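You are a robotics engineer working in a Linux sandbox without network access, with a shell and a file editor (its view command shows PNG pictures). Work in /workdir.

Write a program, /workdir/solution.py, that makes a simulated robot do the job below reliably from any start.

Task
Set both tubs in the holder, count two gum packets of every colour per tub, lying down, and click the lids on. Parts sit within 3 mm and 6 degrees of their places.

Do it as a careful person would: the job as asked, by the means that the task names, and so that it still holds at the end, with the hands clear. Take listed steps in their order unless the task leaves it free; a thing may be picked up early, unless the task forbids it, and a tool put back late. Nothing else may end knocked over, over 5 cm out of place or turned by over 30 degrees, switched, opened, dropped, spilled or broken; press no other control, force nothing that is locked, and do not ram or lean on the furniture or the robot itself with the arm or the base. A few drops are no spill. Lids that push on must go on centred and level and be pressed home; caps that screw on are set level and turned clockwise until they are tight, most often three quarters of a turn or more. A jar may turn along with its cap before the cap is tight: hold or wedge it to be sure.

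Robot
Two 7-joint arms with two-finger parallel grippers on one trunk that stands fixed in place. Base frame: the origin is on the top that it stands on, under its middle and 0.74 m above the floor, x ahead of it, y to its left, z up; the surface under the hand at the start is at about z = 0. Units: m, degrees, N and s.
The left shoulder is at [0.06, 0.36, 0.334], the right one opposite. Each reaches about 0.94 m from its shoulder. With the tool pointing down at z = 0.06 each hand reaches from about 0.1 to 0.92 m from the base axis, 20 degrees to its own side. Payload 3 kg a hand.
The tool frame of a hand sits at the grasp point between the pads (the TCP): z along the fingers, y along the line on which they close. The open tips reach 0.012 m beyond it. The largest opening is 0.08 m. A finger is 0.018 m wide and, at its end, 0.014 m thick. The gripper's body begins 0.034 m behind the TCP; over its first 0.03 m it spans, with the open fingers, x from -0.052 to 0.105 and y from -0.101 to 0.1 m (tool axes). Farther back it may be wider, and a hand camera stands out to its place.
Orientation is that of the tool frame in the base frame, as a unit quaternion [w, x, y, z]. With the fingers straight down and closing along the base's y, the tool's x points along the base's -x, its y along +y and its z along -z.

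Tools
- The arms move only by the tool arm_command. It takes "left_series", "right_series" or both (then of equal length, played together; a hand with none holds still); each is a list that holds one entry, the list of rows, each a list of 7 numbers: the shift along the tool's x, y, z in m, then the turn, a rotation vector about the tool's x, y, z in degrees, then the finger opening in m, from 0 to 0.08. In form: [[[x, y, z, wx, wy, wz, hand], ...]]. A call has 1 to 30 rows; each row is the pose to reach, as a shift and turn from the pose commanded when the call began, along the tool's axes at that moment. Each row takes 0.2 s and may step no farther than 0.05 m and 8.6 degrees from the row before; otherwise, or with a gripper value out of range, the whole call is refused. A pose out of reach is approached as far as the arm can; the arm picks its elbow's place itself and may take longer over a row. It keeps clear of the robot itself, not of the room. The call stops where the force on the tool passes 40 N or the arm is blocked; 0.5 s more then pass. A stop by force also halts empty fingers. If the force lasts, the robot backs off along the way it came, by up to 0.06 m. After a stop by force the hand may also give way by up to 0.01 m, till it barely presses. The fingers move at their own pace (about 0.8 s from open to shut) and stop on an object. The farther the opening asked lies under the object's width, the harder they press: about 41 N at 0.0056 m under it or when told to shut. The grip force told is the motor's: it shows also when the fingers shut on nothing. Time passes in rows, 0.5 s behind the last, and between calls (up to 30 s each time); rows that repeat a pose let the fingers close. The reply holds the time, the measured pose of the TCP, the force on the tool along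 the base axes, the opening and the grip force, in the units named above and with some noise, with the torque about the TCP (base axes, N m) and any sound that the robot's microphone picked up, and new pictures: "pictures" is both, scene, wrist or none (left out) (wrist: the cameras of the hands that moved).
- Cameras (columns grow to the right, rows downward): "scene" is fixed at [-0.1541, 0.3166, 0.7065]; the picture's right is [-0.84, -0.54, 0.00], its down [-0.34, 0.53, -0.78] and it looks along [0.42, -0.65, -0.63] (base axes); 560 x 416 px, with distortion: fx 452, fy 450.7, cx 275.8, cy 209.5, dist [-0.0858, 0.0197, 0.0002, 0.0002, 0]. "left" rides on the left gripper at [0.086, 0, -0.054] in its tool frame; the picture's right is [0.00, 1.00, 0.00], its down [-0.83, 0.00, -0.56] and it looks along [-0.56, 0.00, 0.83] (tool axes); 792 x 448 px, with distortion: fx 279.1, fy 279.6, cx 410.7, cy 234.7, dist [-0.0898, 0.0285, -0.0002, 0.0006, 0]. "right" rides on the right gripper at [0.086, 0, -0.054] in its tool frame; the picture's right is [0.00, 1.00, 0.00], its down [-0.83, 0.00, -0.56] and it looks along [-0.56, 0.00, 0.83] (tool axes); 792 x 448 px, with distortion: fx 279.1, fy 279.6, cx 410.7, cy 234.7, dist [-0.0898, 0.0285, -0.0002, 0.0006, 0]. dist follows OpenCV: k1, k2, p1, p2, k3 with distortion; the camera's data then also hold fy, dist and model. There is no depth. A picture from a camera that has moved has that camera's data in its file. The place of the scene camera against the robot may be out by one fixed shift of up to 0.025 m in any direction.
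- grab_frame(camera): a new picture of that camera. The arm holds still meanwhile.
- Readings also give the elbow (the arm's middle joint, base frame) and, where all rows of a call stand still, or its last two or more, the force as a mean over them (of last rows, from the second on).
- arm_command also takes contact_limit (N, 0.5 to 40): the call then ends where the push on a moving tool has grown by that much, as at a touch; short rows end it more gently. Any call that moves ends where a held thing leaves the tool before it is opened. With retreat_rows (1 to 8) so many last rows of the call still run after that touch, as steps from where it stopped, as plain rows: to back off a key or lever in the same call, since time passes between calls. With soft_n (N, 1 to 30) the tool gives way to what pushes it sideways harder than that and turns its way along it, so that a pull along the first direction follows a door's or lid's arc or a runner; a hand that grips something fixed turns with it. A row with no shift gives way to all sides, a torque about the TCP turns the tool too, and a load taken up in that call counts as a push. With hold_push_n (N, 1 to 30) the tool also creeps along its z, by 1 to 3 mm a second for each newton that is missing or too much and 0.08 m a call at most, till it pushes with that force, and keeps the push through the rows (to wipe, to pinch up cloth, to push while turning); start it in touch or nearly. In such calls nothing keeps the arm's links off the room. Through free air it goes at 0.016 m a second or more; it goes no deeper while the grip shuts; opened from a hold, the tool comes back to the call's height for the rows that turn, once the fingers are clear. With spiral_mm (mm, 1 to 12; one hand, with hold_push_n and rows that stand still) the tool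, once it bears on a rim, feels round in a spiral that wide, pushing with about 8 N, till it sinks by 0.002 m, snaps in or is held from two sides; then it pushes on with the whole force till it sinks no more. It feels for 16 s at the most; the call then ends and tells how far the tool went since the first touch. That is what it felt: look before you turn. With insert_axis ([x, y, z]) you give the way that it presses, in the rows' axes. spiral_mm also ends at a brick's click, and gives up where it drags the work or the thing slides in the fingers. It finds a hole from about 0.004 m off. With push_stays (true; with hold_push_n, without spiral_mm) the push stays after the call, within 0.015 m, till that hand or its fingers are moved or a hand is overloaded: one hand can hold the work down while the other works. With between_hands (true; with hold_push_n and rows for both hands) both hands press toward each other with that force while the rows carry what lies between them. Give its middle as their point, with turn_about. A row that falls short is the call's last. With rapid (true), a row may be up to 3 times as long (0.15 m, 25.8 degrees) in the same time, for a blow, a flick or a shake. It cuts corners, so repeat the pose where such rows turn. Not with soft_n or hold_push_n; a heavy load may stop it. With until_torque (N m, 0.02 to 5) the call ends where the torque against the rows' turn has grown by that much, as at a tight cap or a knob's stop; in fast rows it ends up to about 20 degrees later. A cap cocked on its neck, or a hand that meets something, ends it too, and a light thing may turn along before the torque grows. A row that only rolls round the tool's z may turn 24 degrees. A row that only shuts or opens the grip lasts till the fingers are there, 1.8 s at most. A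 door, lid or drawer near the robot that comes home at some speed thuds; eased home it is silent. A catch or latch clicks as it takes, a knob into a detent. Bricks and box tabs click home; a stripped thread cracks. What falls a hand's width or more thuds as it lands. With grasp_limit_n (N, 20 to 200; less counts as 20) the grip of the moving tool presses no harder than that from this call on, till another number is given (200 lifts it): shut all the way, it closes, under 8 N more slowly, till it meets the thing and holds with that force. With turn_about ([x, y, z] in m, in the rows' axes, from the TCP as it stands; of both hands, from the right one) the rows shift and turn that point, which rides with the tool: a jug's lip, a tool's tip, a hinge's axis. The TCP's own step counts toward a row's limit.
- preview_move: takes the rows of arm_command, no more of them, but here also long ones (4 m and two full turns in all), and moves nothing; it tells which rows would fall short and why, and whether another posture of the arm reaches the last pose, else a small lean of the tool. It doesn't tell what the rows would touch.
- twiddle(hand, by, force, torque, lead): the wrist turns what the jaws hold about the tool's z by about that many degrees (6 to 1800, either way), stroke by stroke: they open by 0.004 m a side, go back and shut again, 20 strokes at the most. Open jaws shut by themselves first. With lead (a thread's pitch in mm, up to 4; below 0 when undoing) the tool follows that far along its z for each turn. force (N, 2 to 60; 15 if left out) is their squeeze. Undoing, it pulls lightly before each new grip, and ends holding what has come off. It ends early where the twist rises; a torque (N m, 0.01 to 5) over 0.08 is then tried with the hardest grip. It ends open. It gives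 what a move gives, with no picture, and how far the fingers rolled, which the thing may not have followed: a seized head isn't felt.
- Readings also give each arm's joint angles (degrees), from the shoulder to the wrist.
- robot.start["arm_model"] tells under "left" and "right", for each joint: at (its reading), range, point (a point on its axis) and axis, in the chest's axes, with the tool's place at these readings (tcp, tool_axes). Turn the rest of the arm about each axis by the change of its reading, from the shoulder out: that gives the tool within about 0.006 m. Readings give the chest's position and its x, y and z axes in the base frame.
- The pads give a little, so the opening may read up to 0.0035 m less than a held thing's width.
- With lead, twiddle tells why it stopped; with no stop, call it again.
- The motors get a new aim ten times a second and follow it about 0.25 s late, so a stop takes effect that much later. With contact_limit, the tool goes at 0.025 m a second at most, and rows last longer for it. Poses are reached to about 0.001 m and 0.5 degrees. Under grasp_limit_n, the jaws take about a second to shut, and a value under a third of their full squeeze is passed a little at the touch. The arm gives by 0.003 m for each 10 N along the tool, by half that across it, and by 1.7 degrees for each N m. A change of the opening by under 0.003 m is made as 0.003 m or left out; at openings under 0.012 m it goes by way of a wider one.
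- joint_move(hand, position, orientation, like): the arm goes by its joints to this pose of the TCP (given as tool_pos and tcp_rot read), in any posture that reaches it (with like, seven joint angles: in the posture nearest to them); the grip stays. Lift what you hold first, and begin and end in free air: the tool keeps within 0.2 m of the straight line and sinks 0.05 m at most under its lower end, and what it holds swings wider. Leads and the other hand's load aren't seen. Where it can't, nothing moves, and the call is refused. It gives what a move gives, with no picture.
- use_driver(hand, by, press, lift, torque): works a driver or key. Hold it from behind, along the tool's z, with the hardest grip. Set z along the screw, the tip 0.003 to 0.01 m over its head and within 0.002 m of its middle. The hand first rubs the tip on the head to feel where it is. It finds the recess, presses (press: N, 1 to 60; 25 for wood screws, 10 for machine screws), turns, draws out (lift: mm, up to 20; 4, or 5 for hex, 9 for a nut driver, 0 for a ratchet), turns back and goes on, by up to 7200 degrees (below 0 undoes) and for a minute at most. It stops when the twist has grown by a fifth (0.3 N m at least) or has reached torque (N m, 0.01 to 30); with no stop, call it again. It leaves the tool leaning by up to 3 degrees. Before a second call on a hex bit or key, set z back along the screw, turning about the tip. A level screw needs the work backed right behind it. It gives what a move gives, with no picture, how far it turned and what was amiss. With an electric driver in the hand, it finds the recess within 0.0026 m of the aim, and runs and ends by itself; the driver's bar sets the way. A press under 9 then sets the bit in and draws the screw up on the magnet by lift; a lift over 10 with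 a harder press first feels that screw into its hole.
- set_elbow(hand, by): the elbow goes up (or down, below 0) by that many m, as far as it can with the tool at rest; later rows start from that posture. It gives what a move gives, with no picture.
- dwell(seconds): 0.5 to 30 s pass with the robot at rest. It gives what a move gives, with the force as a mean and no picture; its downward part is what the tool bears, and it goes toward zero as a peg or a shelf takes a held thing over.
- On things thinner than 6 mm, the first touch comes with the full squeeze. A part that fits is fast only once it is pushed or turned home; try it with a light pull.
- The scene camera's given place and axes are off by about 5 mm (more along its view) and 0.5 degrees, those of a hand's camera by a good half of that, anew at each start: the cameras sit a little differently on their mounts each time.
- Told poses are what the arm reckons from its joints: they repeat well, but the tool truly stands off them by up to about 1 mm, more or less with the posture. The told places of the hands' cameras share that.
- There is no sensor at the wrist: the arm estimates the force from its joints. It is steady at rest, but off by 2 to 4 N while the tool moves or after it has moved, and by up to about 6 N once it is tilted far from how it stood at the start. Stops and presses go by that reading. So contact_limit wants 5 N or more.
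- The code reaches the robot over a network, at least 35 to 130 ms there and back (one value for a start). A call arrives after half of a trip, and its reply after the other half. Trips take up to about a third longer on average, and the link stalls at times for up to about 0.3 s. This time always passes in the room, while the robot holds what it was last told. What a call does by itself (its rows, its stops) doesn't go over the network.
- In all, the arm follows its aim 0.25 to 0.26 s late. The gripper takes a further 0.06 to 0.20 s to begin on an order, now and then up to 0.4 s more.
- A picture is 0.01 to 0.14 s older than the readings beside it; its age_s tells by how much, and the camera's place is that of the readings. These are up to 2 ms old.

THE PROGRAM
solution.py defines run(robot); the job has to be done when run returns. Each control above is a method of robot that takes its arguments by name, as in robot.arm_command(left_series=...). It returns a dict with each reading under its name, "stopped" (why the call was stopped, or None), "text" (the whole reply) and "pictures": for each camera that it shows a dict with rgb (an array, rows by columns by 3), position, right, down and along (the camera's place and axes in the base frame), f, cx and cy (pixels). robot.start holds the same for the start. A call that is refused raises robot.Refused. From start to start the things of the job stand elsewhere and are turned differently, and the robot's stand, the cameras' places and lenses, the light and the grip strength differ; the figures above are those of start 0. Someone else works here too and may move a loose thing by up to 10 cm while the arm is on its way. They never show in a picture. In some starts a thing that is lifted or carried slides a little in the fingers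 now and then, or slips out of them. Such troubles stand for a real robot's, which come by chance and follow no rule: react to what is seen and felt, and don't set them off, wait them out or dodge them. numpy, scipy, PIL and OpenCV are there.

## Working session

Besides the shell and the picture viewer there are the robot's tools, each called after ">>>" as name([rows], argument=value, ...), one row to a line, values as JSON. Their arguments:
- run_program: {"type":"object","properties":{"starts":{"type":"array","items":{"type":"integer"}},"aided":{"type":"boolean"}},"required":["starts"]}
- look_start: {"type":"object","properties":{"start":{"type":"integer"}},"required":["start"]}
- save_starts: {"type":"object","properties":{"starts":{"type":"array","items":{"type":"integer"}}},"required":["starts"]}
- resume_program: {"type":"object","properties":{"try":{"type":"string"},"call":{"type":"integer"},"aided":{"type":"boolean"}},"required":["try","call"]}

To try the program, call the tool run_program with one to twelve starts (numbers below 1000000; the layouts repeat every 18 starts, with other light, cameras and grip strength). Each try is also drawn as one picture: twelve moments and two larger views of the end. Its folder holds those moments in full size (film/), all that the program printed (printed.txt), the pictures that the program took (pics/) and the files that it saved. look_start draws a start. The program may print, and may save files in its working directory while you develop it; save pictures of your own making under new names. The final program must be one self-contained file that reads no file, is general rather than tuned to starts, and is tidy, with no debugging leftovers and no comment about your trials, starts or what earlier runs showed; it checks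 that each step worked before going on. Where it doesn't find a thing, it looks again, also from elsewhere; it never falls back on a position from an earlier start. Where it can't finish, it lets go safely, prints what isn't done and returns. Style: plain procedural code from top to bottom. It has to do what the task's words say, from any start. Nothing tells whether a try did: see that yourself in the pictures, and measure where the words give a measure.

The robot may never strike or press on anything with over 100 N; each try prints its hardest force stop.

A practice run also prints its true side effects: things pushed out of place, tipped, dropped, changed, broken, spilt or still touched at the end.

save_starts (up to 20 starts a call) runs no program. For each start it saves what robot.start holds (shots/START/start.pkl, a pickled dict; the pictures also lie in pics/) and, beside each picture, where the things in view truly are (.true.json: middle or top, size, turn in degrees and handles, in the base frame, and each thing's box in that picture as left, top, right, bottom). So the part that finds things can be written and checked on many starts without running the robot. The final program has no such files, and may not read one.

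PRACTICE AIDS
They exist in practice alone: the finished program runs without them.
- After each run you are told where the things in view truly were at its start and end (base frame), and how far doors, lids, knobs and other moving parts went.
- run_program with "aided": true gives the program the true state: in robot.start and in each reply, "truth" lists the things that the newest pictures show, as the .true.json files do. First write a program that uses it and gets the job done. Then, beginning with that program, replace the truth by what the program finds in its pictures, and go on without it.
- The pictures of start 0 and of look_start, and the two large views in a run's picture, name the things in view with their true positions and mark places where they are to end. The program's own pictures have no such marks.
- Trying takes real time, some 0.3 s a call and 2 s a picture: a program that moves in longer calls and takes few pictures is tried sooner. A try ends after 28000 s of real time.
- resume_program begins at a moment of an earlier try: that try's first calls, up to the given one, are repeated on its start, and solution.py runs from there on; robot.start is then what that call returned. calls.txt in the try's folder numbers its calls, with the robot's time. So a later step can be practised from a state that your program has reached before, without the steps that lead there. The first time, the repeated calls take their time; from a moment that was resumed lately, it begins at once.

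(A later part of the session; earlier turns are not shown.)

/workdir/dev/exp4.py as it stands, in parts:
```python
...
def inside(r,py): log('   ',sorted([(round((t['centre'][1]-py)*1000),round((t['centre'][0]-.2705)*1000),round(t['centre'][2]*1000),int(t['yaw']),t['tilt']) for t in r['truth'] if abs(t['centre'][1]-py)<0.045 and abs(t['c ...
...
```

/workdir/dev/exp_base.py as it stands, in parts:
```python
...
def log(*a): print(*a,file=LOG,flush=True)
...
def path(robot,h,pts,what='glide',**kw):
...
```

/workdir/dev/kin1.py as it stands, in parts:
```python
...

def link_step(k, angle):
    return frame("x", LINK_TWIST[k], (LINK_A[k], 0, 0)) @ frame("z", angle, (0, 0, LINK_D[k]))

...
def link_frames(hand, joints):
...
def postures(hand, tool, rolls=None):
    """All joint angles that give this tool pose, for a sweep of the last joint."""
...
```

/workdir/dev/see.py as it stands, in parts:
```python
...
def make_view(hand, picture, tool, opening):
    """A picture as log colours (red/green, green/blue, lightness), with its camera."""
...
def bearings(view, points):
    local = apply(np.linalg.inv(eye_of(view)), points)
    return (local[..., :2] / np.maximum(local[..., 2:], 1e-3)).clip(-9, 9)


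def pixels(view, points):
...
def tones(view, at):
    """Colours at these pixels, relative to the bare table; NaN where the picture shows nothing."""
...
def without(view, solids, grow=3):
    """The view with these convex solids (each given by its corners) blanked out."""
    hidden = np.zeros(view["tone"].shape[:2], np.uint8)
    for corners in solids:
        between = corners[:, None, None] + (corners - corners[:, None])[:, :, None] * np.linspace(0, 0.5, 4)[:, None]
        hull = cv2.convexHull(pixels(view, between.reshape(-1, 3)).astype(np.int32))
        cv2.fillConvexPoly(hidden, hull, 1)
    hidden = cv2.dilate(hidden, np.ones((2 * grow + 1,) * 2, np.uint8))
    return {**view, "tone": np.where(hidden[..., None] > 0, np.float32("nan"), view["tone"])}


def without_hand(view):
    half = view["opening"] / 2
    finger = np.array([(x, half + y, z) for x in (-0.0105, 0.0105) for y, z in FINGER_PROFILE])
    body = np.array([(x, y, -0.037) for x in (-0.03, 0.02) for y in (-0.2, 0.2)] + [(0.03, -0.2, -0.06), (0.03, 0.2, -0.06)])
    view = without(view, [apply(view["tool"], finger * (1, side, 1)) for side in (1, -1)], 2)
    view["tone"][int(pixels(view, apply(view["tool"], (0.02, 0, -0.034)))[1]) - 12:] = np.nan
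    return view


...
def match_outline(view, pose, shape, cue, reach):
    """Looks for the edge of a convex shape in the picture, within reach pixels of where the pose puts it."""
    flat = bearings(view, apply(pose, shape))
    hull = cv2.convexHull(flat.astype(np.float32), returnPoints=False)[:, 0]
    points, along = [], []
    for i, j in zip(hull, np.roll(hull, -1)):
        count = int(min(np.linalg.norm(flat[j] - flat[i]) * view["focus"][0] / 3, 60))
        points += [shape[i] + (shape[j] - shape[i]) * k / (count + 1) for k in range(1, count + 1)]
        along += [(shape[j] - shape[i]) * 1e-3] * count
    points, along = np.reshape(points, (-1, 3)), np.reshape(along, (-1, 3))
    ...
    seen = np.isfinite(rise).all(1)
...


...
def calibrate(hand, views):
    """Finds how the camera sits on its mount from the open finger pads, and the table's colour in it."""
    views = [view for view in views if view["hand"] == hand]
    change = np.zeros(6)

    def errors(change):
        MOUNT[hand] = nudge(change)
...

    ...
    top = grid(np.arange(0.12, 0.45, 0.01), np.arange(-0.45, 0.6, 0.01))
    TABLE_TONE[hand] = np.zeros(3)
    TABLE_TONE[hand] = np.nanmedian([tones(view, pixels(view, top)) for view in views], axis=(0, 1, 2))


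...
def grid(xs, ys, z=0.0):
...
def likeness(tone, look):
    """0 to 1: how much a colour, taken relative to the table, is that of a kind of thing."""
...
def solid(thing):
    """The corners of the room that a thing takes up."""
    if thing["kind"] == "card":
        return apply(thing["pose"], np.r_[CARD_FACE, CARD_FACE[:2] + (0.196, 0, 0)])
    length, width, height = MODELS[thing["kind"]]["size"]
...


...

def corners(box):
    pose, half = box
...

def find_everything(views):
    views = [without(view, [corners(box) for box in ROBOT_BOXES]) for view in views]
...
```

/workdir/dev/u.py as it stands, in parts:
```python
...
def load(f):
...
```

View /workdir/v/a.png

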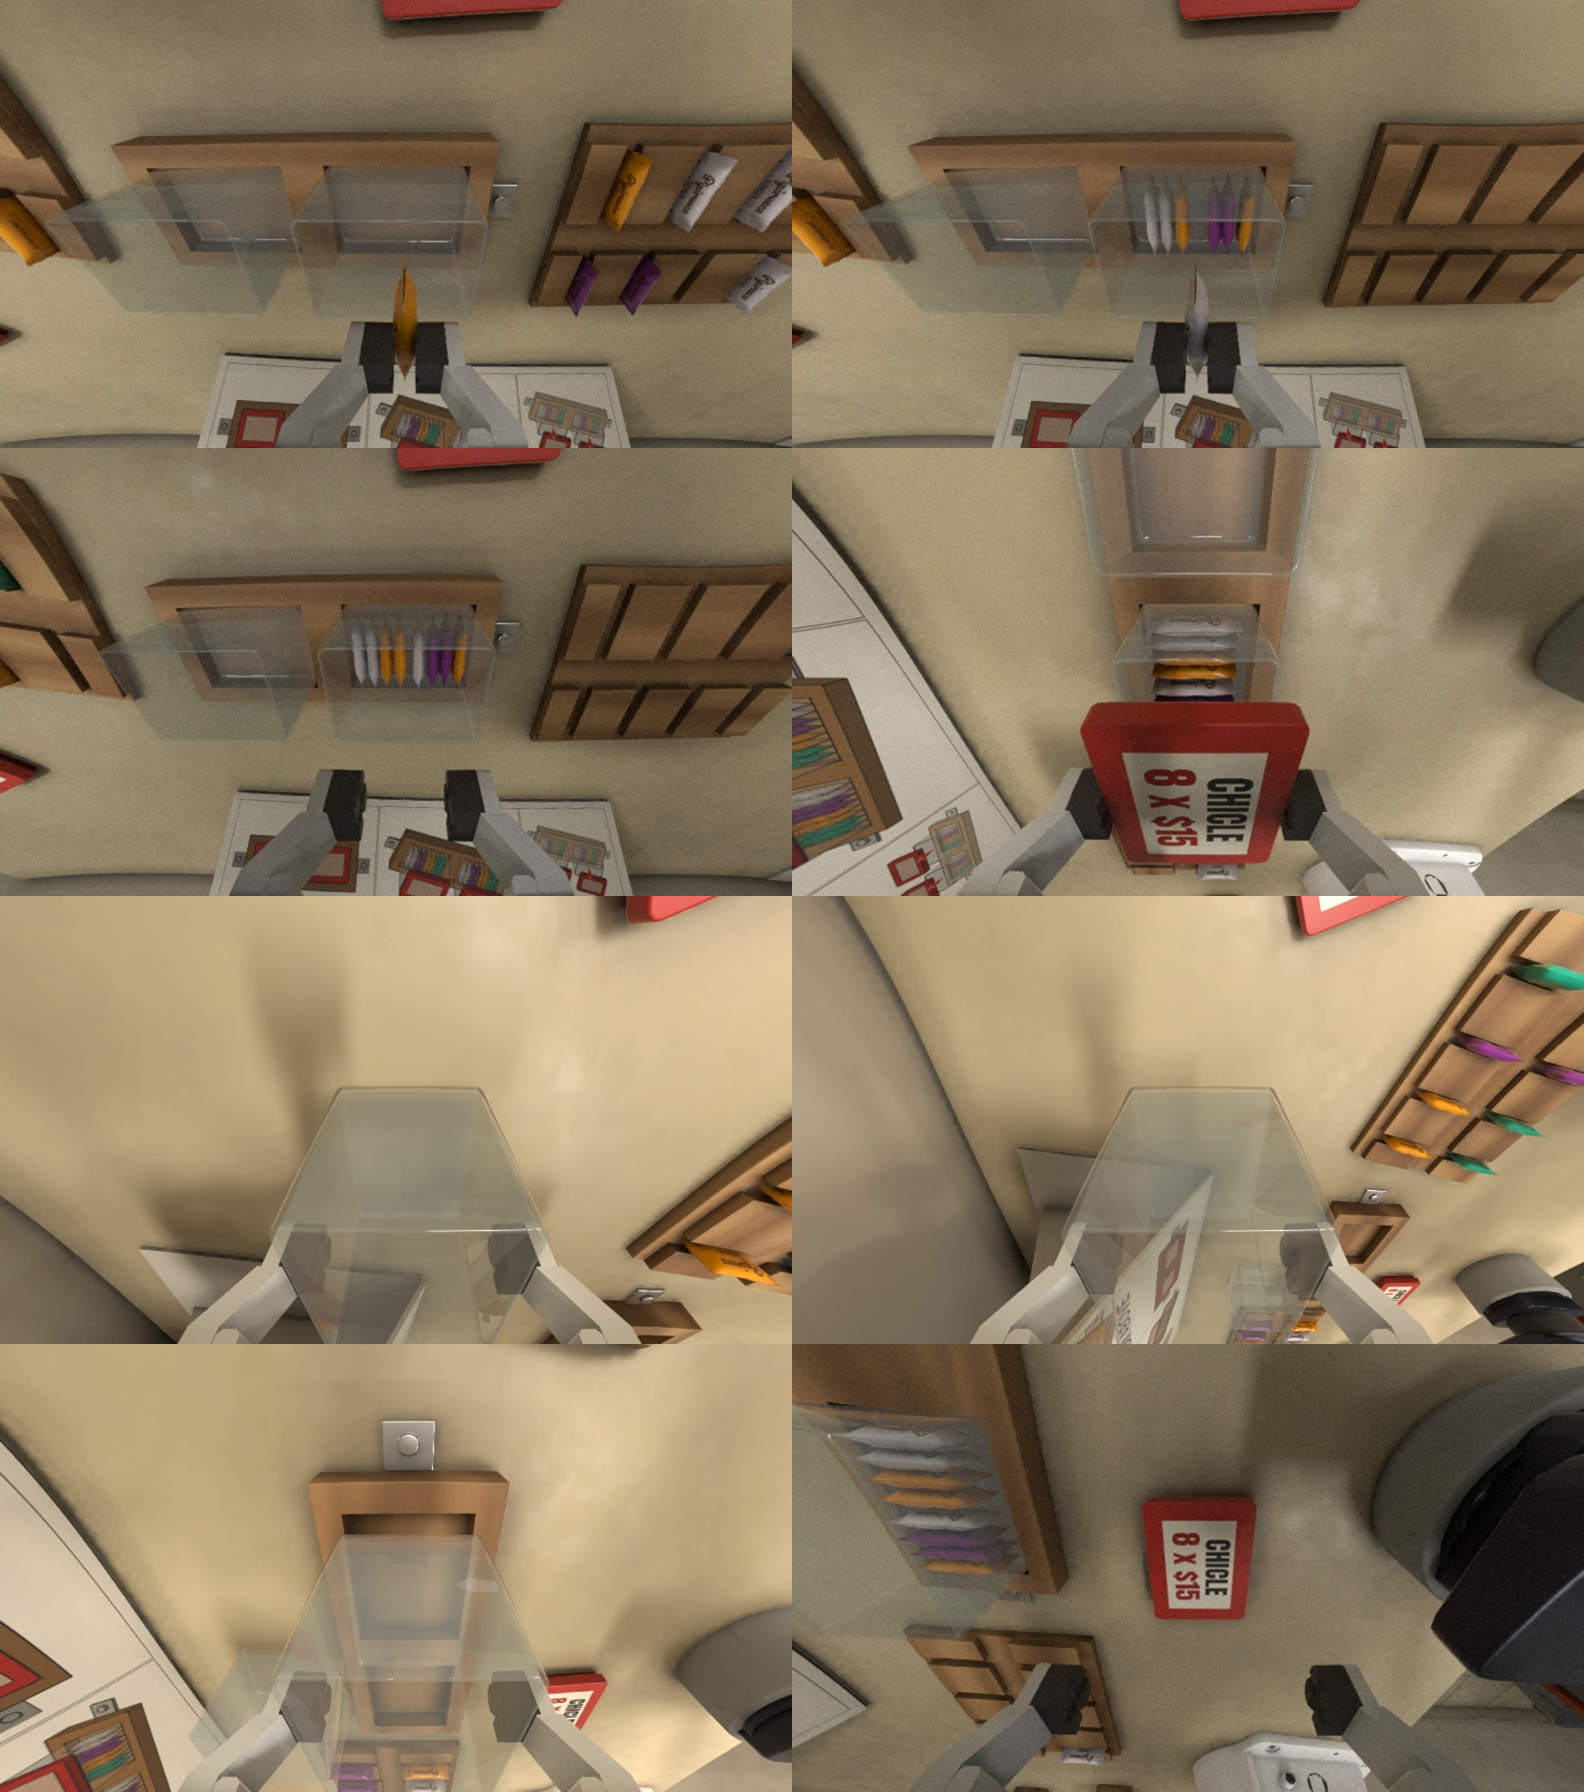

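```bash
cd /workdir && df -h . | tail -1 && cat > dev/geo.py <<'E'


# ---------------------------------------------------------------- poses and shapes

def frame(axis="z", degrees=0.0, shift=(0, 0, 0)):
    angle = np.radians(np.asarray(degrees, float))
    pose = np.zeros(angle.shape + (4, 4)) + np.eye(4)
    i, j = {"x": (1, 2), "y": (2, 0), "z": (0, 1)}[axis]
    pose[..., i, i] = pose[..., j, j] = np.cos(angle)
    pose[..., j, i] = np.sin(angle)
    pose[..., i, j] = -np.sin(angle)
    pose[..., :3, 3] = shift
    return pose


def moved(x=0.0, y=0.0, z=0.0):
    return frame(shift=(x, y, z))


def down(z, turn=0.0, pitch=0.0, roll=0.0, x=0.0, y=0.0):
    """A tool pose with the fingers pointing down, or leaning from there by pitch and roll."""
    return frame("z", turn, (x, y, z)) @ frame("y", 180 + pitch) @ frame("x", roll)


def apply(pose, points):
    return np.asarray(points) @ pose[:3, :3].T + pose[:3, 3]


def nudge(change):
    """A change of pose, given as a shift in mm and a rotation vector in degrees."""
    pose = moved(*np.asarray(change[:3]) / 1000)
    pose[:3, :3] = cv2.Rodrigues(np.radians(np.asarray(change[3:], float)))[0]
    return pose


def difference(start, end):
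    """The nudge that leads from one pose to the other."""
    change = inv(start) @ end
    return np.r_[change[:3, 3] * 1000, Rotation.from_matrix(change[:3, :3]).as_rotvec(degrees=True)]


def between(start, end, count):
    return [start @ nudge(difference(start, end) * k / count) for k in range(1, count + 1)]


def apart(a, b):
    return float(np.linalg.norm((a - b)[:2, 3]))


def turned_like(pose, other):
    """All the things look the same after half a turn: the one of the two poses that is nearer to the other."""
    return pose if pose[:3, 0] @ other[:3, 0] >= 0 else pose @ frame("z", 180)


def block(length, width, low, high, corner=0.0):
    turn = np.radians((0, 30, 60, 90) if corner else (0,))
    arc = np.c_[length / 2 - corner + corner * np.cos(turn), width / 2 - corner + corner * np.sin(turn)]
    return np.array([(x * i, y * j, z) for x, y in arc for i in (1, -1) for j in (1, -1) for z in {low, high}])


def corners(box):
    pose, half = box
    return apply(pose, block(2 * half[0], 2 * half[1], -half[2], half[2]))


# ---------------------------------------------------------------- the robot's build

HANDS = ("right", "left")
OTHER = {"left": "right", "right": "left"}
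ARM_FOOT = {"left": np.array([0.06, 0.36, 0.001]), "right": np.array([0.06, -0.36, 0.001])}
LINK_A = (0, 0, 0, 0.0825, -0.0825, 0, 0.088)
LINK_D = (0.333, 0, 0.316, 0, 0.384, 0, 0)
LINK_TWIST = (0, -90, 90, 90, -90, 90, 90)
WRIST_TO_TCP = 0.207
JOINT_SIGN = {"left": np.array([-1, 1, -1, -1, -1, -1, -1]), "right": np.array([1, 1, 1, -1, 1, -1, 1])}
JOINT_ZERO = {"left": np.array([0, 0, 0, 0, 0, 180, -45]), "right": np.array([0, 0, 0, 0, 0, 180, 45])}
JOINT_LOW = np.array([-164, -99, -164, 6, -164, -33, -209])
JOINT_HIGH = np.array([164, 99, 164, 174, 164, 179, 119])
PARKED = np.array([-80.0, -17, 0, 138, 0, 59, -60])

# Balls that cover the robot: (link,) middle, radius. Those of the feet include the room that the robot keeps from them.
ARM_BALLS = np.array([
    (1, 0, -0.06, 0, 0.065), (1, 0, -0.02, -0.07, 0.06), (1, 0, 0, -0.12, 0.06), (1, 0, 0, -0.16, 0.06),
    (2, 0, 0, 0.06, 0.065), (2, 0, -0.07, 0.03, 0.06), (2, 0, -0.15, 0, 0.06),
    (3, 0, 0, -0.08, 0.06), (3, 0.04, 0.03, -0.03, 0.06), (3, 0.0825, 0.055, 0, 0.06),
    (4, 0, 0, 0.055, 0.06), (4, -0.04, 0.04, 0.03, 0.06), (4, -0.0825, 0.09, 0, 0.06),
    (5, 0, 0, -0.23, 0.06), (5, 0, 0.04, -0.17, 0.05), (5, 0, 0.07, -0.11, 0.04), (5, 0, 0.08, -0.055, 0.045), (5, 0, 0.075, 0, 0.055),
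    (6, 0, 0, 0, 0.055), (6, 0.045, 0, 0, 0.05), (6, 0.088, 0.035, 0, 0.05), (6, 0.088, -0.02, 0, 0.05), (7, 0, 0, 0.075, 0.047),
    (8, 0, -0.07, -0.09, 0.03), (8, 0, 0, -0.09, 0.03), (8, 0, 0.07, -0.09, 0.03), (8, 0.087, 0, -0.056, 0.02)])
UPPER_ARM, FOREARM = slice(0, 7), slice(15, None)
HAND_BALLS = np.array([(x, y, -0.046, 0.012) for x in (-0.011, 0.011) for y in np.linspace(-0.09, 0.09, 15)]
                      + [(0, y, z, 0.033) for z in (-0.075, -0.115) for y in np.linspace(-0.07, 0.07, 6)]
                      + [(0.087, 0, -0.056, 0.022), (0.066, 0, -0.08, 0.016), (0.046, 0, -0.1, 0.016)])
FINGER_BALLS = np.array([(x, y, z, r) for x in (-0.003, 0.003) for y, z, r in ((0.007, 0.005, 0.007), (0.009, -0.008, 0.009), (0.013, -0.023, 0.012))])
FOOT_BALLS = np.array([(foot[0] + x, foot[1], z, r) for foot in ARM_FOOT.values() for x, z, r in (
    (0.002, 0.01, 0.104), (0.002, 0.04, 0.104), (0.002, 0.07, 0.097), (0.002, 0.1, 0.097), (0.002, 0.13, 0.079),
    (0, 0.16, 0.056), (0, 0.19, 0.056), (0, 0.22, 0.056), (-0.07, 0.05, 0.09))])
MAST_BOXES = [(moved(0, 0.003, 0.06), np.array([0.045, 0.045, 0.06])), (moved(-0.01, 0.003, 0.13), np.array([0.088, 0.028, 0.022])),
              (frame("y", -11.7, (-0.088, 0.01, 0.55)), np.array([0.025, 0.025, 0.45]))]
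FOOT_BOXES = [(moved(foot[0] + x, foot[1], z), half) for foot in ARM_FOOT.values()
              for x, z, half in ((-0.04, 0.02, (0.113, 0.09, 0.02)), (0, 0.17, (0.06, 0.06, 0.17)))]
OPEN_PAD = np.array([(x, y, z) for x in (-9.45, 9.45) for y in (41, 48.93) for z in (-4.85, 9.1)]) / 1000
FINGER_PROFILE = ((0, 0.0105), (0.011, 0.0105), (0.027, -0.036), (0.002, -0.036), (0, -0.006))


# ---------------------------------------------------------------- the things of the job
# A thing's frame lies under its middle, with x along its length.

ROW = ("green", "green", "orange", "orange", "purple", "purple", "white", "white")
POCKETS = (moved(0.052, 0, 0.008), moved(-0.052, 0, 0.008))
SLOTS = [frame("z", 90, (x, y, 0.0085)) for x in (-0.069, -0.023, 0.023, 0.069) for y in (-0.039, 0.039)]
TUB_FLOOR = 0.004
LID_ON_TUB = moved(z=0.0585)
CARD_FACE = np.array([(x, y, z) for x, z in ((-0.06, 0.001), (0.087, 0.266)) for y in (0.21, -0.21)])
CARD_FOOT = np.r_[CARD_FACE[:2], CARD_FACE[:2] + (0.196, 0, 0)]
PACKET = np.r_[block(0.046, 0.0006, 0, 0.021), block(0.026, 0.004, 0, 0.021), block(0.026, 0.0076, 0.004, 0.017)]
CLUTTER_HEIGHT = 0.16
WORK_AREA = (-0.04, 0.72, -0.95, 0.9)

# look, levels, quantile, window, band: how a thing shows on a chart of the table. outlines: its shapes, each with the
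# step in colour from outside to inside. least: how well it has to fit.
MODELS = {
    "card": {"size": (0.12, 0.42, 0.266), "look": "card", "levels": (0.005,), "quantile": 0.3, "band": 0.04, "least": 0.42,
             "sides": 3, "yaws": np.arange(-12, 12.1, 2), "reaches": (14, 8, 4, 2), "outlines": [(CARD_FACE, (-6, -6, 3))]},
    "rack": {"size": (0.188, 0.146, 0.014), "look": "wood", "levels": (0.01,), "quantile": 0.5, "band": 0.04, "least": 0.45,
             "outlines": [(np.r_[block(0.188, 0.146, 0, 0.008), block(0.188, 0.128, 0, 0.014)], (10, 10, 0))]},
    "holder": {"size": (0.212, 0.086, 0.02), "look": "wood", "levels": (0.012,), "quantile": 0.5, "band": 0.03, "least": 0.45,
               "outlines": [(block(0.212, 0.086, 0, 0.02), (10, 10, 0))]},
    "lid": {"size": (0.078, 0.058, 0.016), "look": "red", "levels": (0.014,), "quantile": 0.5, "band": 0.009, "least": 0.48,
            "outlines": [(block(0.078, 0.058, 0.0075, 0.0155, 0.005), (2, 0, 0)), (block(0.06, 0.04, 0.016, 0.016), (-2, 0, 0))]},
    "tub": {"size": (0.078, 0.058, 0.066), "look": "clear", "levels": (0.005, 0.06), "quantile": 0.35, "window": 0.25, "band": 0.025,
            "least": 0.25, "outlines": [(block(0.078, 0.058, 0, 0.066, 0.004), (-15, -15, 0))]},
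    "clutter": {"size": (0.03, 0.03), "look": "odd", "levels": (0.02,), "quantile": 0.3, "window": 0.4},
    **{colour: {"size": (0.046, 0.008, 0.021), "look": colour, "levels": (0.004, 0.017), "quantile": 0.3, "band": 0.004, "least": 0.35,
                "outlines": [(PACKET, edge)]}
       for colour, edge in (("green", (-2, 0, 0)), ("orange", (0, 2, 0)), ("purple", (0, -2.5, 0)), ("white", (-4, -6, 0)))},
}
ON_TABLE = (30, 30, 0, 0, 0, 20)
HOVER = 0.14
READY = 0.034

# What the program has found out so far.
ARMS = {}
MOUNT = {}
TABLE_TONE = {}
THINGS = []
FIXED = []
E
cat > dev/head.py <<'E'
import cv2
import numpy as np
from numpy.linalg import inv, norm
from scipy.optimize import least_squares
from scipy.spatial.transform import Rotation
E
python3 - <<'E'
k=open('/workdir/dev/kin.py').read()
k='\n\n# ---------------------------------------------------------------- the arms\' joints\n\n'+k[k.index('def link_step'):].replace('\n\ndef ','\n\n\ndef ')
open('/workdir/dev/kin1.py','w').write(k)
s=open('/workdir/dev/see.py').read()
a=s.index('def corners('); b=s.index('def find_everything')
s=s[:a]
s=s.replace('''        return apply(thing["pose"], np.r_[CARD_FACE, CARD_FACE[:2] + (0.196, 0, 0)])''','''        return apply(thing["pose"], np.r_[CARD_FACE, CARD_FOOT])''')
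s=s.replace('''    body = np.array([(x, y, -0.037) for x in (-0.03, 0.02) for y in (-0.2, 0.2)] + [(0.03, -0.2, -0.06), (0.03, 0.2, -0.06)])\n''','')
s=s.replace("between = corners[:, None, None] + (corners - corners[:, None])[:, :, None] * np.linspace(0, 0.5, 4)[:, None]","edges = points[:, None, None] + (points - points[:, None])[:, :, None] * np.linspace(0, 0.5, 4)[:, None]").replace("for corners in solids","for points in solids").replace("between.reshape(-1, 3)","edges.reshape(-1, 3)")
s=s.replace('np.linalg.inv','inv').replace('np.linalg.norm','norm')
s=s.replace('''    change = np.zeros(6)

    def errors''','''    change = TABLE_TONE[hand] = np.zeros(6)

    def errors''').replace("change = TABLE_TONE[hand] = np.zeros(6)","change = np.zeros(6)\n    TABLE_TONE[hand] = np.zeros(3)").replace("    TABLE_TONE[hand] = np.zeros(3)\n    TABLE_TONE[hand] = np.nanmedian","    TABLE_TONE[hand] = np.nanmedian")
s+='''def colour_at(views, pose):
    """The colour of the packet that stands at this pose, or None."""
    points = apply(pose, [(x, 0, z) for x in np.linspace(-0.014, 0.014, 8) for z in (0.013, 0.018)])
    seen = np.concatenate([tones(view, pixels(view, points)) for view in views])
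    seen = seen[np.isfinite(seen[:, 0])]
    shares = {colour: likeness(seen, colour).sum() / max(len(seen), 6) for colour in ROW}
    best = max(shares, key=shares.get)
    return best if shares[best] > 0.3 else None
'''
open('/workdir/dev/see.py','w').write(s)
E
cat > dev/plan.py <<'E'


# ---------------------------------------------------------------- keeping clear

def things_of(*kinds):
    return [thing for thing in THINGS if thing["kind"] in kinds]


def all_but(*ignored):
    return [thing for thing in THINGS if not any(thing is other for other in ignored) and thing["pose"] is not None]


def box_of(thing):
    if thing["kind"] == "card":
        return thing["pose"] @ frame("y", 29, (CARD_FACE[0, 0], 0, 0)) @ moved(0.073, 0, 0.152), np.array([0.075, 0.212, 0.154])
    size = np.array(MODELS[thing["kind"]]["size"])
    return thing["pose"] @ moved(z=size[2] / 2), size / 2


def obstacles(*ignored):
    return MAST_BOXES + FIXED + [box_of(thing) for thing in all_but(*ignored)]


def box_gaps(middles, radii, boxes):
    """The least distance from each set of balls to the boxes."""
    least = np.ones(len(middles))
    low, high = middles.min((0, 1)), middles.max((0, 1))
    for pose, half in boxes:
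        extent = abs(pose[:3, :3]) @ half + np.max(radii) + 0.05
        if (pose[:3, 3] + extent > low).all() and (pose[:3, 3] - extent < high).all():
            beyond = abs((middles - pose[:3, 3]) @ pose[:3, :3]) - half
            distance = np.sqrt((beyond.clip(0) ** 2).sum(-1)) + beyond.max(-1).clip(None, 0)
            least = np.minimum(least, (distance - radii).min(-1))
    return least


def ball_gaps(middles, radii, others, other_radii):
    return (norm(middles[:, :, None] - others[:, None], axis=-1) - radii[:, None] - other_radii).min((1, 2))


def surface(kind):
    """Points all over a thing, in its frame."""
    length, width, height = MODELS[kind]["size"]
    return np.concatenate([grid(np.linspace(-length, length, 5) / 2, np.linspace(-width, width, 4) / 2, z).reshape(-1, 3) for z in (0, height)])


def tool_room(tools, opening, boxes, load=None):
    """How far the hand, and what it holds, keeps from the room and the arms' feet at each of these poses."""
    tools = np.array(tools)
    balls = np.concatenate([HAND_BALLS] + [(FINGER_BALLS + (0, opening / 2, 0, 0)) * (1, side, 1, 1) for side in (1, -1)])
    wider = np.where(np.arange(len(balls)) < len(HAND_BALLS), 0, 0.022)
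    if load:
        points = apply(load["hold"], surface(load["thing"]["kind"]))
        balls, wider = np.r_[balls, np.c_[points, np.zeros(len(points))]], np.r_[wider, np.full(len(points), -0.015)]
    middles, radii = balls[:, :3] @ tools[:, :3, :3].transpose(0, 2, 1) + tools[:, None, :3, 3], balls[:, 3]
    table = (middles[..., 2] - radii)[:, :len(HAND_BALLS)].min(1)
    return np.minimum.reduce([box_gaps(middles, radii, boxes), ball_gaps(middles, radii + wider, FOOT_BALLS[None, :, :3], FOOT_BALLS[:, 3]), table])


def arm_balls(hand, joints):
    frames = link_frames(hand, joints)
    return np.stack([frames[int(link)][:, :3] @ (x, y, z, 1) for link, x, y, z, _ in ARM_BALLS], 1)


def arm_room(hand, joints, boxes, other_joints=PARKED):
    """How far the links keep from the room and from the robot in each of these postures."""
    middles, radii = arm_balls(hand, joints), ARM_BALLS[:, 4]
    links, outer = slice(UPPER_ARM.stop, -4), slice(UPPER_ARM.stop, None)
    own = ball_gaps(middles[:, FOREARM], radii[FOREARM], middles[:, UPPER_ARM], radii[UPPER_ARM])
    other = ball_gaps(middles[:, outer], radii[outer], arm_balls(OTHER[hand], other_joints), radii)
    room = np.minimum(box_gaps(middles[:, links], radii[links], boxes), (middles[..., 2] - radii)[:, links].min(1))
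    return np.minimum.reduce([own - 0.014, other - 0.014, room - 0.01])


def squeeze(room):
    """The cost of having only so much room."""
    return np.where(room < 0.002, np.inf, 6 * (1 - room / 0.016).clip(0) ** 2)


def strain(joints):
    """The cost of a posture: near the joints' ends, or with the elbow swung out."""
    slack = np.minimum(joints - JOINT_LOW, JOINT_HIGH - joints)
    return (((10 - slack).clip(0) / 5) ** 2).sum(-1) + ((joints[..., [0, 2, 4]] / (130, 80, 80)) ** 2).sum(-1)


def next_posture(hand, tool, joints, boxes):
    """The posture that the arm can slide into from these joints on its way to a pose nearby, and its cost."""
    options = postures(hand, tool, joints[6] + np.arange(-45, 45.1, 1.5))
    options = options[abs(options - joints).max(1) < 50]
    if len(options) == 0:
        return None, np.inf
    costs = strain(options) + squeeze(arm_room(hand, options, boxes))
    best = np.argmin(costs + (((options - joints) / 30) ** 2).sum(1))
    return options[best], costs[best]


def best_posture(hand, tools, boxes):
    """The posture at the first of these poses from which the arm follows them all most easily, and its cost."""
    options = postures(hand, tools[-1])
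    options = options[np.argsort(strain(options))[:100]]
    if len(options) == 0:
        return None, np.inf
    costs = strain(options) + squeeze(arm_room(hand, options, boxes))
    for _ in range(3):
        joints, worst = options[np.argmin(costs)], costs.min()
        costs[abs(options - joints).max(1) < 25] = np.inf
        for tool in tools[-2::-1]:
            if np.isfinite(worst):
                joints, cost = next_posture(hand, tool, joints, boxes)
                worst = max(worst, cost)
        if np.isfinite(worst):
            return joints, float(worst)
    return None, np.inf


def plan_route(hand, goal):
    """Postures that lead to the goal's in clear straight moves of the joints, or None."""
    arm = ARMS[hand]
    start, boxes = arm["joints"], obstacles()

    def along(a, b):
        return np.linspace(a, b, int(abs(b - a).max() / 3) + 3)

    def room(joints):
        tools = link_frames(hand, joints)[-1]
        return np.minimum.reduce([tool_room(tools, max(arm["opening"], 0), boxes, arm["load"]), tools[:, 2, 3] - 0.09,
                                  arm_room(hand, joints, boxes, ARMS[OTHER[hand]]["joints"]), -tools[:, 2, 2] - 0.45])

    def clear(a, b):
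        joints = along(a, b)
        ends = [slack - 0.002 + abs(joints - end).max(1) * 0.0003 for end, slack in zip((start, goal), end_rooms)]
        return (room(joints) > np.minimum.reduce(ends + [np.full(len(joints), 0.02)])).all()

    def hops(a, b):
        places = link_frames(hand, along(a, b))[-1][:, :3, 3]
        stray = norm(places - np.linspace(places[0], places[-1], len(places)), axis=1).max()
        if stray < 0.13 and places[:, 2].min() > min(places[0, 2], places[-1, 2]) - 0.03:
            return [b]
        return hops(a, (a + b) / 2) + hops((a + b) / 2, b)

    end_rooms = room(np.array([start, goal]))
    if clear(start, goal):
        return hops(start, goal)
    vias = [np.array([swing, lift, 0, bend, 0, 180 - lift - bend, roll]) for swing in range(-90, 91, 15)
            for lift, bend in ((-15, 135), (-15, 110), (5, 135)) for roll in (start[6], (start[6] + goal[6]) / 2, goal[6])]
    for joints in (start, (start + goal) / 2, goal):
        tool = link_frames(hand, joints)[-1][0]
        for x, z in ((0, 0.07), (0, 0.16), (0.07, 0.05), (0.12, 0.12), (-0.08, 0.1)):
            raised, cost = next_posture(hand, moved(x, 0, z) @ tool, joints, boxes)
            vias += [raised] if np.isfinite(cost) else []
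    vias = sorted((via for via, slack in zip(vias, room(np.array(vias))) if slack > 0.02), key=lambda via: norm(via - start) + norm(via - goal))
    outward, inward = [], []
    for via in vias:
        leaves, arrives = clear(start, via), clear(via, goal)
        if leaves and arrives:
            return hops(start, via) + hops(via, goal)
        outward += [via] * bool(leaves)
        inward += [via] * bool(arrives)
    for a, b in sorted(((a, b) for a in outward for b in inward), key=lambda ab: norm(ab[0] - start) + norm(ab[0] - ab[1]) + norm(ab[1] - goal))[:150]:
        if clear(a, b):
            return hops(start, a) + hops(a, b) + hops(b, goal)
    return None


# ---------------------------------------------------------------- choosing grips

def grip(penalty, opening, width, z, turn, pitch=0, roll=0, x=0.0, y=0.0):
    """tool: the hand's pose in the thing's frame. hold: the thing's pose in the hand, once the pads have squared it."""
    return {"penalty": penalty, "opening": opening, "width": width, "tool": down(z, turn, pitch, roll, x, y),
            "hold": inv(down(z, turn, pitch, 0, x, y)), "name": (opening, turn, pitch, roll, x, y)}


def plain_grips(kind):
    """Grips with which a thing can go straight to its place."""
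    if kind in ROW:
        return [grip(abs(pitch) / 4 + abs(roll) / 6, 0.028, 0.008, 0.0265, turn, pitch, roll)
                for turn in (0, 180) for pitch in (0, 8, -8) for roll in (0, 6, -6, 11, -11)]
    z, pitches = {"tub": (0.052, (0, 10, -10, 20, -20)), "lid": (0.016, (0, 10, -10))}[kind]
    return [grip(abs(pitch) / 8 + abs(x) * 100 + (opening < 0.08), opening, 0.058, z, turn, pitch, 0, x)
            for turn in (0, 180) for pitch in pitches for x in (0, 0.01, -0.01) for opening in (0.08, 0.07)]


def awkward_grips(kind):
    """Grips that serve only to move a thing to where it is easier to get at. A lid is slid under the fingertips."""
    leans = (0, 15, -15, 28, -28, 40, -40)
    if kind in ROW:
        return ([grip(abs(pitch) / 20 + abs(roll) / 8 + abs(x) * 50, 0.028, 0.008, 0.0225, turn, pitch, roll, x)
                 for turn in (0, 180) for pitch in leans for roll in (0, 11, -11) for x in (0, 0.015, -0.015)]
                + [grip(2 + abs(pitch) / 20, 0.064, 0.046, 0.0225, turn, pitch) for turn in (90, 270) for pitch in leans])
    if kind == "tub":
        return ([grip(abs(pitch) / 20 + abs(x) * 50, 0.074, 0.058, 0.054, turn, pitch, 0, x)
                 for turn in (0, 180) for pitch in leans for x in (0, 0.02, -0.02)]
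                + [grip(2 + abs(pitch) / 20, 0.026, 0.003, 0.057, turn + flip, pitch, 0, side * x, side * y)
                   for turn, x, y in ((0, 0, 0.0275), (90, 0.0375, 0)) for flip in (0, 180) for side in (1, -1) for pitch in leans[:5]])
    return [grip(abs(pitch) / 20 + abs(x) * 60, 0.02, 0, 0.028 + abs(pitch) * 1e-4, turn, pitch, 0, x)
            for turn in range(0, 360, 20) for pitch in leans[:3] for x in (0, 0.015, -0.015)]


def approaches(tool):
    """Ways down to a pose, as (penalty, [hover, ready, pose]): from straight above, or from the side away from a foot."""
    foot = min(ARM_FOOT.values(), key=lambda foot: norm(tool[:2, 3] - foot[:2]))
    away = (tool[:2, 3] - foot[:2]) / norm(tool[:2, 3] - foot[:2])
    return [(shift * 20, [moved(*away * shift, HOVER - tool[2, 3]) @ tool, moved(z=READY) @ tool, tool])
            for shift in ((0, 0.04, 0.08) if norm(tool[:2, 3] - foot[:2]) < 0.3 else (0,))]


def filled_in(stops):
    return [stops[0]] + [pose for a, b in zip(stops, stops[1:]) for pose in between(a, b, 3)]


def plan_pick(thing, grips, limit, onward=lambda hand, grip: 0.0):
    """The easiest way to take the thing, counting the cost of what is to follow; None if all cost more than the limit."""
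    boxes, options = obstacles(thing), []
    for grip in grips:
        for penalty, stops in approaches(thing["pose"] @ grip["tool"]):
            cost = grip["penalty"] + penalty + squeeze(tool_room(filled_in(stops), grip["opening"], boxes).min())
            options += [(cost + (norm(ARMS[hand]["joints"] - PARKED) < 10), hand, grip, stops, (hand, grip["name"], penalty)) for hand in HANDS]
    best = None
    for cost, hand, grip, stops, name in sorted(options, key=lambda option: option[0]):
        if cost < limit and name not in thing.get("failed", ()):
            joints, effort = best_posture(hand, stops, boxes)
            if cost + effort < limit:
                cost += effort + onward(hand, grip)
                if cost < limit:
                    limit, best = cost, {"hand": hand, "grip": grip, "stops": stops, "joints": joints, "name": name, "cost": cost}
    return best


def plan_put(hand, hold, opening, goal, boxes):
    """The easier of the two ways round to bring a held thing down on the goal, with its cost."""
    ways = []
    for turn in (0, 180):
        tool = goal @ frame("z", turn) @ inv(hold)
        stops = [moved(z=max(HOVER + 0.01 - tool[2, 3], 0.04)) @ tool, tool]
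        cost = squeeze(tool_room(filled_in(stops), opening, boxes).min())
        joints, effort = best_posture(hand, stops, boxes) if np.isfinite(cost) else (None, np.inf)
        ways.append({"turn": turn, "joints": joints, "stops": stops, "cost": float(cost + effort)})
    return sorted(ways, key=lambda way: way["cost"])
E
cat > dev/ld.py <<'E'
import sys,warnings,time,os; sys.path.insert(0,'/workdir/dev')
from u import load,proj,ray,ortho,survey,truth,shots,show,mont,pickle,glob,json
for f in ('head','geo','kin1','see','plan','job'):
    if os.path.exists(f'/workdir/dev/{f}.py'): exec(compile(open(f'/workdir/dev/{f}.py').read(),f'/workdir/dev/{f}.py','exec'))
np.set_printoptions(precision=3,suppress=True,linewidth=170)
def sviews(i):
    out=[]
    for h,p,pos,q,j in pickle.load(open(glob.glob(f'/workdir/runs/00[45]_start{i}/log.pkl')[0],'rb')):
        T=moved(*pos); T[:3,:3]=Rotation.from_quat([*q[1:],q[0]]).as_matrix(); v=make_view(h,p,T,0.08); v['rgb']=p['rgb']; out.append(v)
    for h in HANDS: calibrate(h,out)
    return [without_hand(v) for v in out]
def xyy(T): return '(%.4f %.4f %5.1f)'%(T[0,3],T[1,3],np.degrees(np.arctan2(T[1,0],T[0,0]))%180)
def pic(v):
    im=v['rgb'][:,:,::-1].copy(); im[np.isnan(v['tone'][...,0])]//=2; return im
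def draw(im,v,T,shape,col=(0,255,0),s=1):
    P=apply(T,shape); h=cv2.convexHull(bearings(v,P).astype(np.float32),returnPoints=False)[:,0]
    Q=np.concatenate([np.linspace(P[i],P[j],10) for i,j in zip(h,np.roll(h,-1))])
    cv2.polylines(im,[(((pixels(v,Q)+.5)*s-.5)*8).astype(np.int32)],True,col,1,cv2.LINE_AA,3)
E
cat > dev/t4.py <<'E'
exec(open('/workdir/dev/ld.py').read())
def sw(w): return w and '%s %.1f %s %s'%(w['hand'][0],w['cost'],w['name'][1],w['name'][2])
def check(t,goal,ign,op):
    cache={}
    def onward(h,g):
        k=(h,g['hold'].round(4).tobytes())
        if k not in cache: cache[k]=plan_put(h,g['hold'],op,goal,obstacles(t,*ign))[0]['cost']
        return cache[k]
    t0=time.time(); w=plan_pick(t,plain_grips(t['kind']),30,onward)
    if w is None or w['cost']>9: print('   ',t['kind'],xyy(t['pose']),sw(w),'| awk',sw(plan_pick(t,awkward_grips(t['kind']),30)),'%.1fs'%(time.time()-t0))
for i in map(int,sys.argv[1:]):
    things,cl=pickle.load(open(f'v/w{i}.pkl','rb')); THINGS[:]=things
    wall=max(solid(t)[:,0].max() for t in things if t['kind']=='card')
    FIXED[:]=cl+[(moved(wall+0.1,0,0.5),np.array([0.1,2,1]))]
    for h in HANDS: ARMS[h]={'joints':PARKED+20}
    K=things_of; H=K('holder')[0]; H['pose']=turned_like(H['pose'],frame('z',90))
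    for r in K('rack'): THINGS+=[{'kind':'green','pose':r['pose']@s} for s in SLOTS]
    print(i,end=' ')
    for p in POCKETS: print([round(plan_put(h,g['hold'],op,H['pose']@p@d,obstacles(H,*K('tub')))[0]['cost'],1) for g,op,d in((plain_grips('tub')[0],.08,np.eye(4)),(plain_grips('green')[0],.012,frame('z',90,(0,0,.013)))) for h in HANDS],end='')
    print()
    for t in K('tub'): check(t,H['pose']@POCKETS[1],[H],.08)
    for t,p in zip(K('tub'),POCKETS): t['pose']=H['pose']@p
    for t in K('green'): check(t,K('tub')[1]['pose']@frame('z',90,(0,0,.013)),[H,*K('tub')],.012)
    THINGS[:]=[t for t in THINGS if t['kind']!='green']
    for t in K('lid'): check(t,K('tub')[1]['pose']@LID_ON_TUB,[H,*K('tub')],.08)
E
(python3 dev/t4.py $(seq 0 8) > v/o1.txt & python3 dev/t4.py $(seq 9 17) > v/o2.txt; wait); cat v/o1.txt v/o2.txt
```

```text
/dev/vda        252G  2.2G   79G   3% /
0 [8.9, 0.2, inf, 0.2][9.2, 0.3, inf, 0.3]
    green (0.1673 -0.5526  23.4) r 13.4 (0.028, 180, -8, -6, 0.0, 0.0) 0 | awk r 7.4 (0.064, 270, 40, 0, 0.0, 0.0) 0 3.1s
    green (0.2389 -0.5216  23.4) r 13.4 (0.028, 180, 8, -6, 0.0, 0.0) 0 | awk r 5.7 (0.028, 0, 40, 0, 0, 0.0) 0 2.5s
    green (0.1856 -0.5948  23.4) r 12.6 (0.028, 180, -8, 0, 0.0, 0.0) 0.8 | awk r 6.4 (0.028, 0, 40, 0, 0, 0.0) 0 2.8s
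    green (0.2571 -0.5638  23.4) r 11.2 (0.028, 180, -8, 0, 0.0, 0.0) 0.8 | awk r 5.1 (0.028, 0, 28, 0, 0, 0.0) 0 2.2s
    green (0.2039 -0.6370  23.4) r 10.1 (0.028, 0, 8, -6, 0.0, 0.0) 0 | awk r 5.4 (0.028, 180, 0, 0, 0, 0.0) 0 0.9s
    lid (0.5702 -0.0391  38.8) None | awk r 0.1 (0.02, 260, 0, 0, 0, 0.0) 0 0.3s
1 [0.1, 0.1, 0.1, 0.1][0.1, 0.2, 0.1, 0.2]
    tub (0.4991 -0.0615  99.6) None | awk r 2.0 (0.026, 90, 0, 0, 0.0375, 0) 0 0.2s
    lid (0.4055 -0.0843  73.6) None | awk r 0.1 (0.02, 100, 0, 0, 0, 0.0) 0 0.3s
    lid (0.4112 0.3761  55.0) None | awk l 0.2 (0.02, 40, 0, 0, 0, 0.0) 0 0.2s
2 [0.1, 0.2, 0.2, 0.2][0.1, 0.2, 0.1, 0.2]
    green (0.2666 0.3523 168.7) None | awk r 8.7 (0.064, 270, 0, 0, 0.0, 0.0) 0.8 0.9s
3 [0.2, 0.1, 0.2, 0.1][0.1, 0.2, 0.1, 0.2]
    lid (0.4051 0.1117  65.2) None | awk r 0.1 (0.02, 120, 0, 0, 0, 0.0) 0 0.2s
4 [0.1, 0.2, 0.2, 0.2][0.1, 0.2, 0.1, 0.2]
    tub (0.5880 0.2557  28.5) None | awk l 2.0 (0.026, 270, 0, 0, 0.0375, 0) 0 0.2s
5 [0.2, 0.2, 0.2, 0.2][0.2, 0.2, 0.2, 0.2]
    green (0.1828 -0.3520 170.3) None | awk None 0.7s
    green (0.1906 -0.3067 170.3) None | awk l 5.7 (0.028, 0, -15, 0, -0.015, 0.0) 0.8 0.8s
    lid (0.1412 0.0540  93.7) None | awk r 1.0 (0.02, 300, -15, 0, 0, 0.0) 0 0.3s
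6 [9.0, 0.2, 11.7, 0.2][9.2, 0.3, inf, 0.3]
    tub (0.4409 -0.2064  47.4) None | awk r 0.0 (0.074, 0, 0, 0, 0, 0.0) 0 1.2s
    green (0.1606 -0.5717  36.8) r 13.1 (0.028, 180, -8, -6, 0.0, 0.0) 0 | awk r 7.2 (0.064, 270, 28, 0, 0.0, 0.0) 0 2.8s
    green (0.2231 -0.5250  36.8) r 13.5 (0.028, 180, -8, -6, 0.0, 0.0) 0 | awk r 7.1 (0.064, 270, 28, 0, 0.0, 0.0) 0 2.9s
    green (0.1882 -0.6086  36.8) r 11.8 (0.028, 0, 8, 0, 0.0, 0.0) 0.8 | awk r 6.1 (0.028, 180, 40, 0, 0, 0.0) 0 2.4s
    green (0.2507 -0.5619  36.8) r 11.7 (0.028, 180, -8, 0, 0.0, 0.0) 0.8 | awk r 5.8 (0.028, 0, 40, 0, 0, 0.0) 0 2.3s
    green (0.1406 -0.2093 155.1) None | awk l 5.4 (0.064, 90, 0, 0, 0.0, 0.0) 0 0.8s
7 [9.3, 0.3, inf, 0.3][4.8, inf, 4.6, inf]
    green (0.2060 -0.1319  23.6) r 10.0 (0.028, 180, -8, -6, 0.0, 0.0) 0 | awk l 3.1 (0.028, 0, 0, 0, 0, 0.0) 0 2.5s
    green (0.2244 -0.1741  23.6) r 10.1 (0.028, 0, -8, 0, 0.0, 0.0) 0 | awk l 3.1 (0.028, 0, 0, 0, 0, 0.0) 0 2.4s
    green (0.2429 -0.2162  23.6) r 9.1 (0.028, 180, 8, 0, 0.0, 0.0) 0 | awk l 3.1 (0.028, 0, 0, 0, 0, 0.0) 0 2.5s
    green (0.2613 -0.2584  23.6) r 12.9 (0.028, 0, -8, 6, 0.0, 0.0) 0.8 | awk l 5.1 (0.064, 270, 0, 0, 0.0, 0.0) 0 1.5s
    green (0.2291 -0.5756 154.0) r 10.8 (0.028, 180, 8, -11, 0.0, 0.0) 0 | awk r 7.0 (0.028, 180, -15, 0, 0, 0.0) 0 1.8s
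8 [9.2, 0.3, inf, 0.3][4.7, inf, 4.5, inf]
    green (0.1437 -0.1422  21.0) r 10.0 (0.028, 0, -8, 0, 0.0, 0.0) 0 | awk l 3.2 (0.028, 180, 0, 0, 0, 0.0) 0 2.5s
    green (0.1601 -0.1851  21.0) r 11.4 (0.028, 0, 0, -6, 0.0, 0.0) 0 | awk l 3.2 (0.028, 180, 0, 0, 0, 0.0) 0 2.3s
    green (0.2330 -0.1573  21.0) r 9.5 (0.028, 180, -8, 0, 0.0, 0.0) 0 | awk l 3.1 (0.028, 180, 0, 0, 0, 0.0) 0 2.6s
    green (0.1766 -0.2281  21.0) r 12.8 (0.028, 180, 0, 6, 0.0, 0.0) 0 | awk l 3.9 (0.028, 180, 0, 0, 0.015, 0.0) 0 1.6s
    green (0.2494 -0.2002  21.0) r 9.3 (0.028, 180, 8, 0, 0.0, 0.0) 0 | awk l 3.1 (0.028, 180, 0, 0, 0, 0.0) 0 2.5s
    green (0.1930 -0.2711  21.0) r 14.4 (0.028, 180, 0, -6, 0.0, 0.0) 0 | awk l 4.2 (0.028, 180, -15, 0, 0, 0.0) 0 1.4s
    green (0.2659 -0.2432  21.0) r 11.3 (0.028, 0, -8, 6, 0.0, 0.0) 0 | awk l 4.8 (0.028, 0, 0, 0, 0.015, 0.0) 0 1.7s
    green (0.1309 -0.6243  36.2) r 9.7 (0.028, 0, 8, 0, 0.0, 0.0) 0.8 | awk r 5.9 (0.028, 0, -28, 0, 0, 0.0) 0 2.2s
    green (0.1939 -0.5783  36.2) r 11.3 (0.028, 0, -8, -6, 0.0, 0.0) 0.8 | awk r 6.8 (0.064, 270, 28, 0, 0.0, 0.0) 0 2.5s
    lid (0.6212 -0.7148 171.4) None | awk r 1.1 (0.02, 80, -15, 0, 0, 0.0) 0 0.2s
9 [0.1, 0.2, 0.1, 0.2][2.1, 0.2, 2.1, 0.2]
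    green (0.3204 0.2336 171.5) None | awk l 4.7 (0.028, 0, -15, 0, -0.015, 0.0) 0 0.7s
    green (0.2433 0.2451 171.5) None | awk r 5.1 (0.064, 270, 0, 0, 0.0, 0.0) 0 0.8s
10 [0.1, 0.2, 0.1, 0.2][2.1, 0.2, 2.1, 0.2]
    green (0.1913 -0.4293 173.7) r 18.7 (0.028, 0, -8, 0, 0.0, 0.0) 0.8 | awk r 8.4 (0.028, 180, 40, 0, -0.015, 0.0) 0 1.0s
    green (0.1964 -0.3836 173.7) None | awk l 5.7 (0.028, 0, -15, 0, -0.015, 0.0) 0 0.9s
    green (0.2015 -0.3379 173.7) None | awk l 4.9 (0.028, 0, -15, 0, -0.015, 0.0) 0 0.9s
11 [0.1, 0.1, 0.2, 0.1][0.1, 0.2, 0.1, 0.2]
12 [0.2, 0.2, 0.2, 0.2][0.2, 0.2, 0.2, 0.2]
    green (0.1875 -0.2888 179.4) None | awk l 4.9 (0.028, 180, -15, 0, 0.015, 0.0) 0 0.9s
    green (0.1870 -0.3348 179.4) None | awk l 6.8 (0.028, 180, -15, 0, 0.015, 0.0) 0.8 0.9s
    green (0.1865 -0.3808 179.4) None | awk l 7.0 (0.028, 180, -15, 0, 0.015, 0.0) 0.8 0.8s
    green (0.1860 -0.4268 179.4) None | awk r 9.4 (0.028, 0, 40, 0, 0.015, 0.0) 0 0.8s
13 [1.7, 0.2, 1.7, 0.2][8.9, 0.2, 6.5, 0.2]
    green (0.2352 -0.5692 160.2) r 9.9 (0.028, 0, -8, 0, 0.0, 0.0) 0.8 | awk r 4.8 (0.028, 180, 28, 0, 0, 0.0) 0 1.9s
    green (0.1618 -0.5428 160.2) r 12.8 (0.028, 180, -8, 6, 0.0, 0.0) 0 | awk r 5.6 (0.028, 180, 40, 0, 0, 0.0) 0 2.2s
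    green (0.2508 -0.5259 160.2) r 10.9 (0.028, 180, -8, 0, 0.0, 0.0) 0 | awk r 4.8 (0.028, 180, 28, 0, 0, 0.0) 0 2.1s
    green (0.1774 -0.4995 160.2) r 14.0 (0.028, 0, 0, -6, 0.0, 0.0) 0 | awk r 6.4 (0.028, 180, 40, 0, -0.015, 0.0) 0 1.6s
    green (0.2663 -0.4826 160.2) r 10.4 (0.028, 180, -8, 0, 0.0, 0.0) 0 | awk r 4.9 (0.028, 0, -28, 0, 0, 0.0) 0 2.0s
    green (0.1929 -0.4562 160.2) r 16.1 (0.028, 0, 0, 6, 0.0, 0.0) 0 | awk r 6.9 (0.028, 180, 40, 0, -0.015, 0.0) 0 1.4s
    lid (0.5292 -0.0196   4.1) None | awk l 0.8 (0.02, 300, -15, 0, 0, 0.0) 0 0.3s
14 [0.2, 0.2, 0.2, 0.2][2.7, 0.2, 2.8, 0.2]
    green (0.2477 -0.4555   0.5) r 9.8 (0.028, 180, 8, 0, 0.0, 0.0) 0 | awk r 5.3 (0.028, 0, 40, 0, 0, 0.0) 0 2.0s
15 [0.2, 0.2, 0.2, 0.2][2.7, 0.2, 2.7, 0.2]
    tub (0.1266 -0.1232   1.3) None | awk l 0.3 (0.074, 180, 0, 0, 0, 0.0) 0 3.0s
    green (0.1915 -0.4032 148.5) None | awk r 9.3 (0.028, 180, 40, 0, -0.015, 0.0) 0.8 0.8s
    green (0.1226 0.2514  12.9) None | awk None 0.8s
    green (0.1329 0.2065  12.9) None | awk r 5.2 (0.064, 90, 0, 0, 0.0, 0.0) 0 0.8s
16 [0.2, 0.3, 0.2, 0.3][8.8, 0.2, inf, 0.3]
    green (0.1099 0.2511 176.9) None | awk None 0.8s
    green (0.1074 0.2052 176.9) None | awk r 5.2 (0.064, 90, 0, 0, 0.0, 0.0) 0 0.8s
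    green (0.1025 0.1133 176.9) l 10.4 (0.028, 0, 8, 11, 0.0, 0.0) 0 | awk r 4.5 (0.028, 0, 15, 0, 0, 0.0) 0 1.2s
17 [0.1, 0.1, 0.2, 0.1][0.1, 0.2, 0.1, 0.2]
    green (0.2768 0.3487 168.7) None | awk r 6.4 (0.064, 270, -15, 0, 0.0, 0.0) 0 0.8s
```

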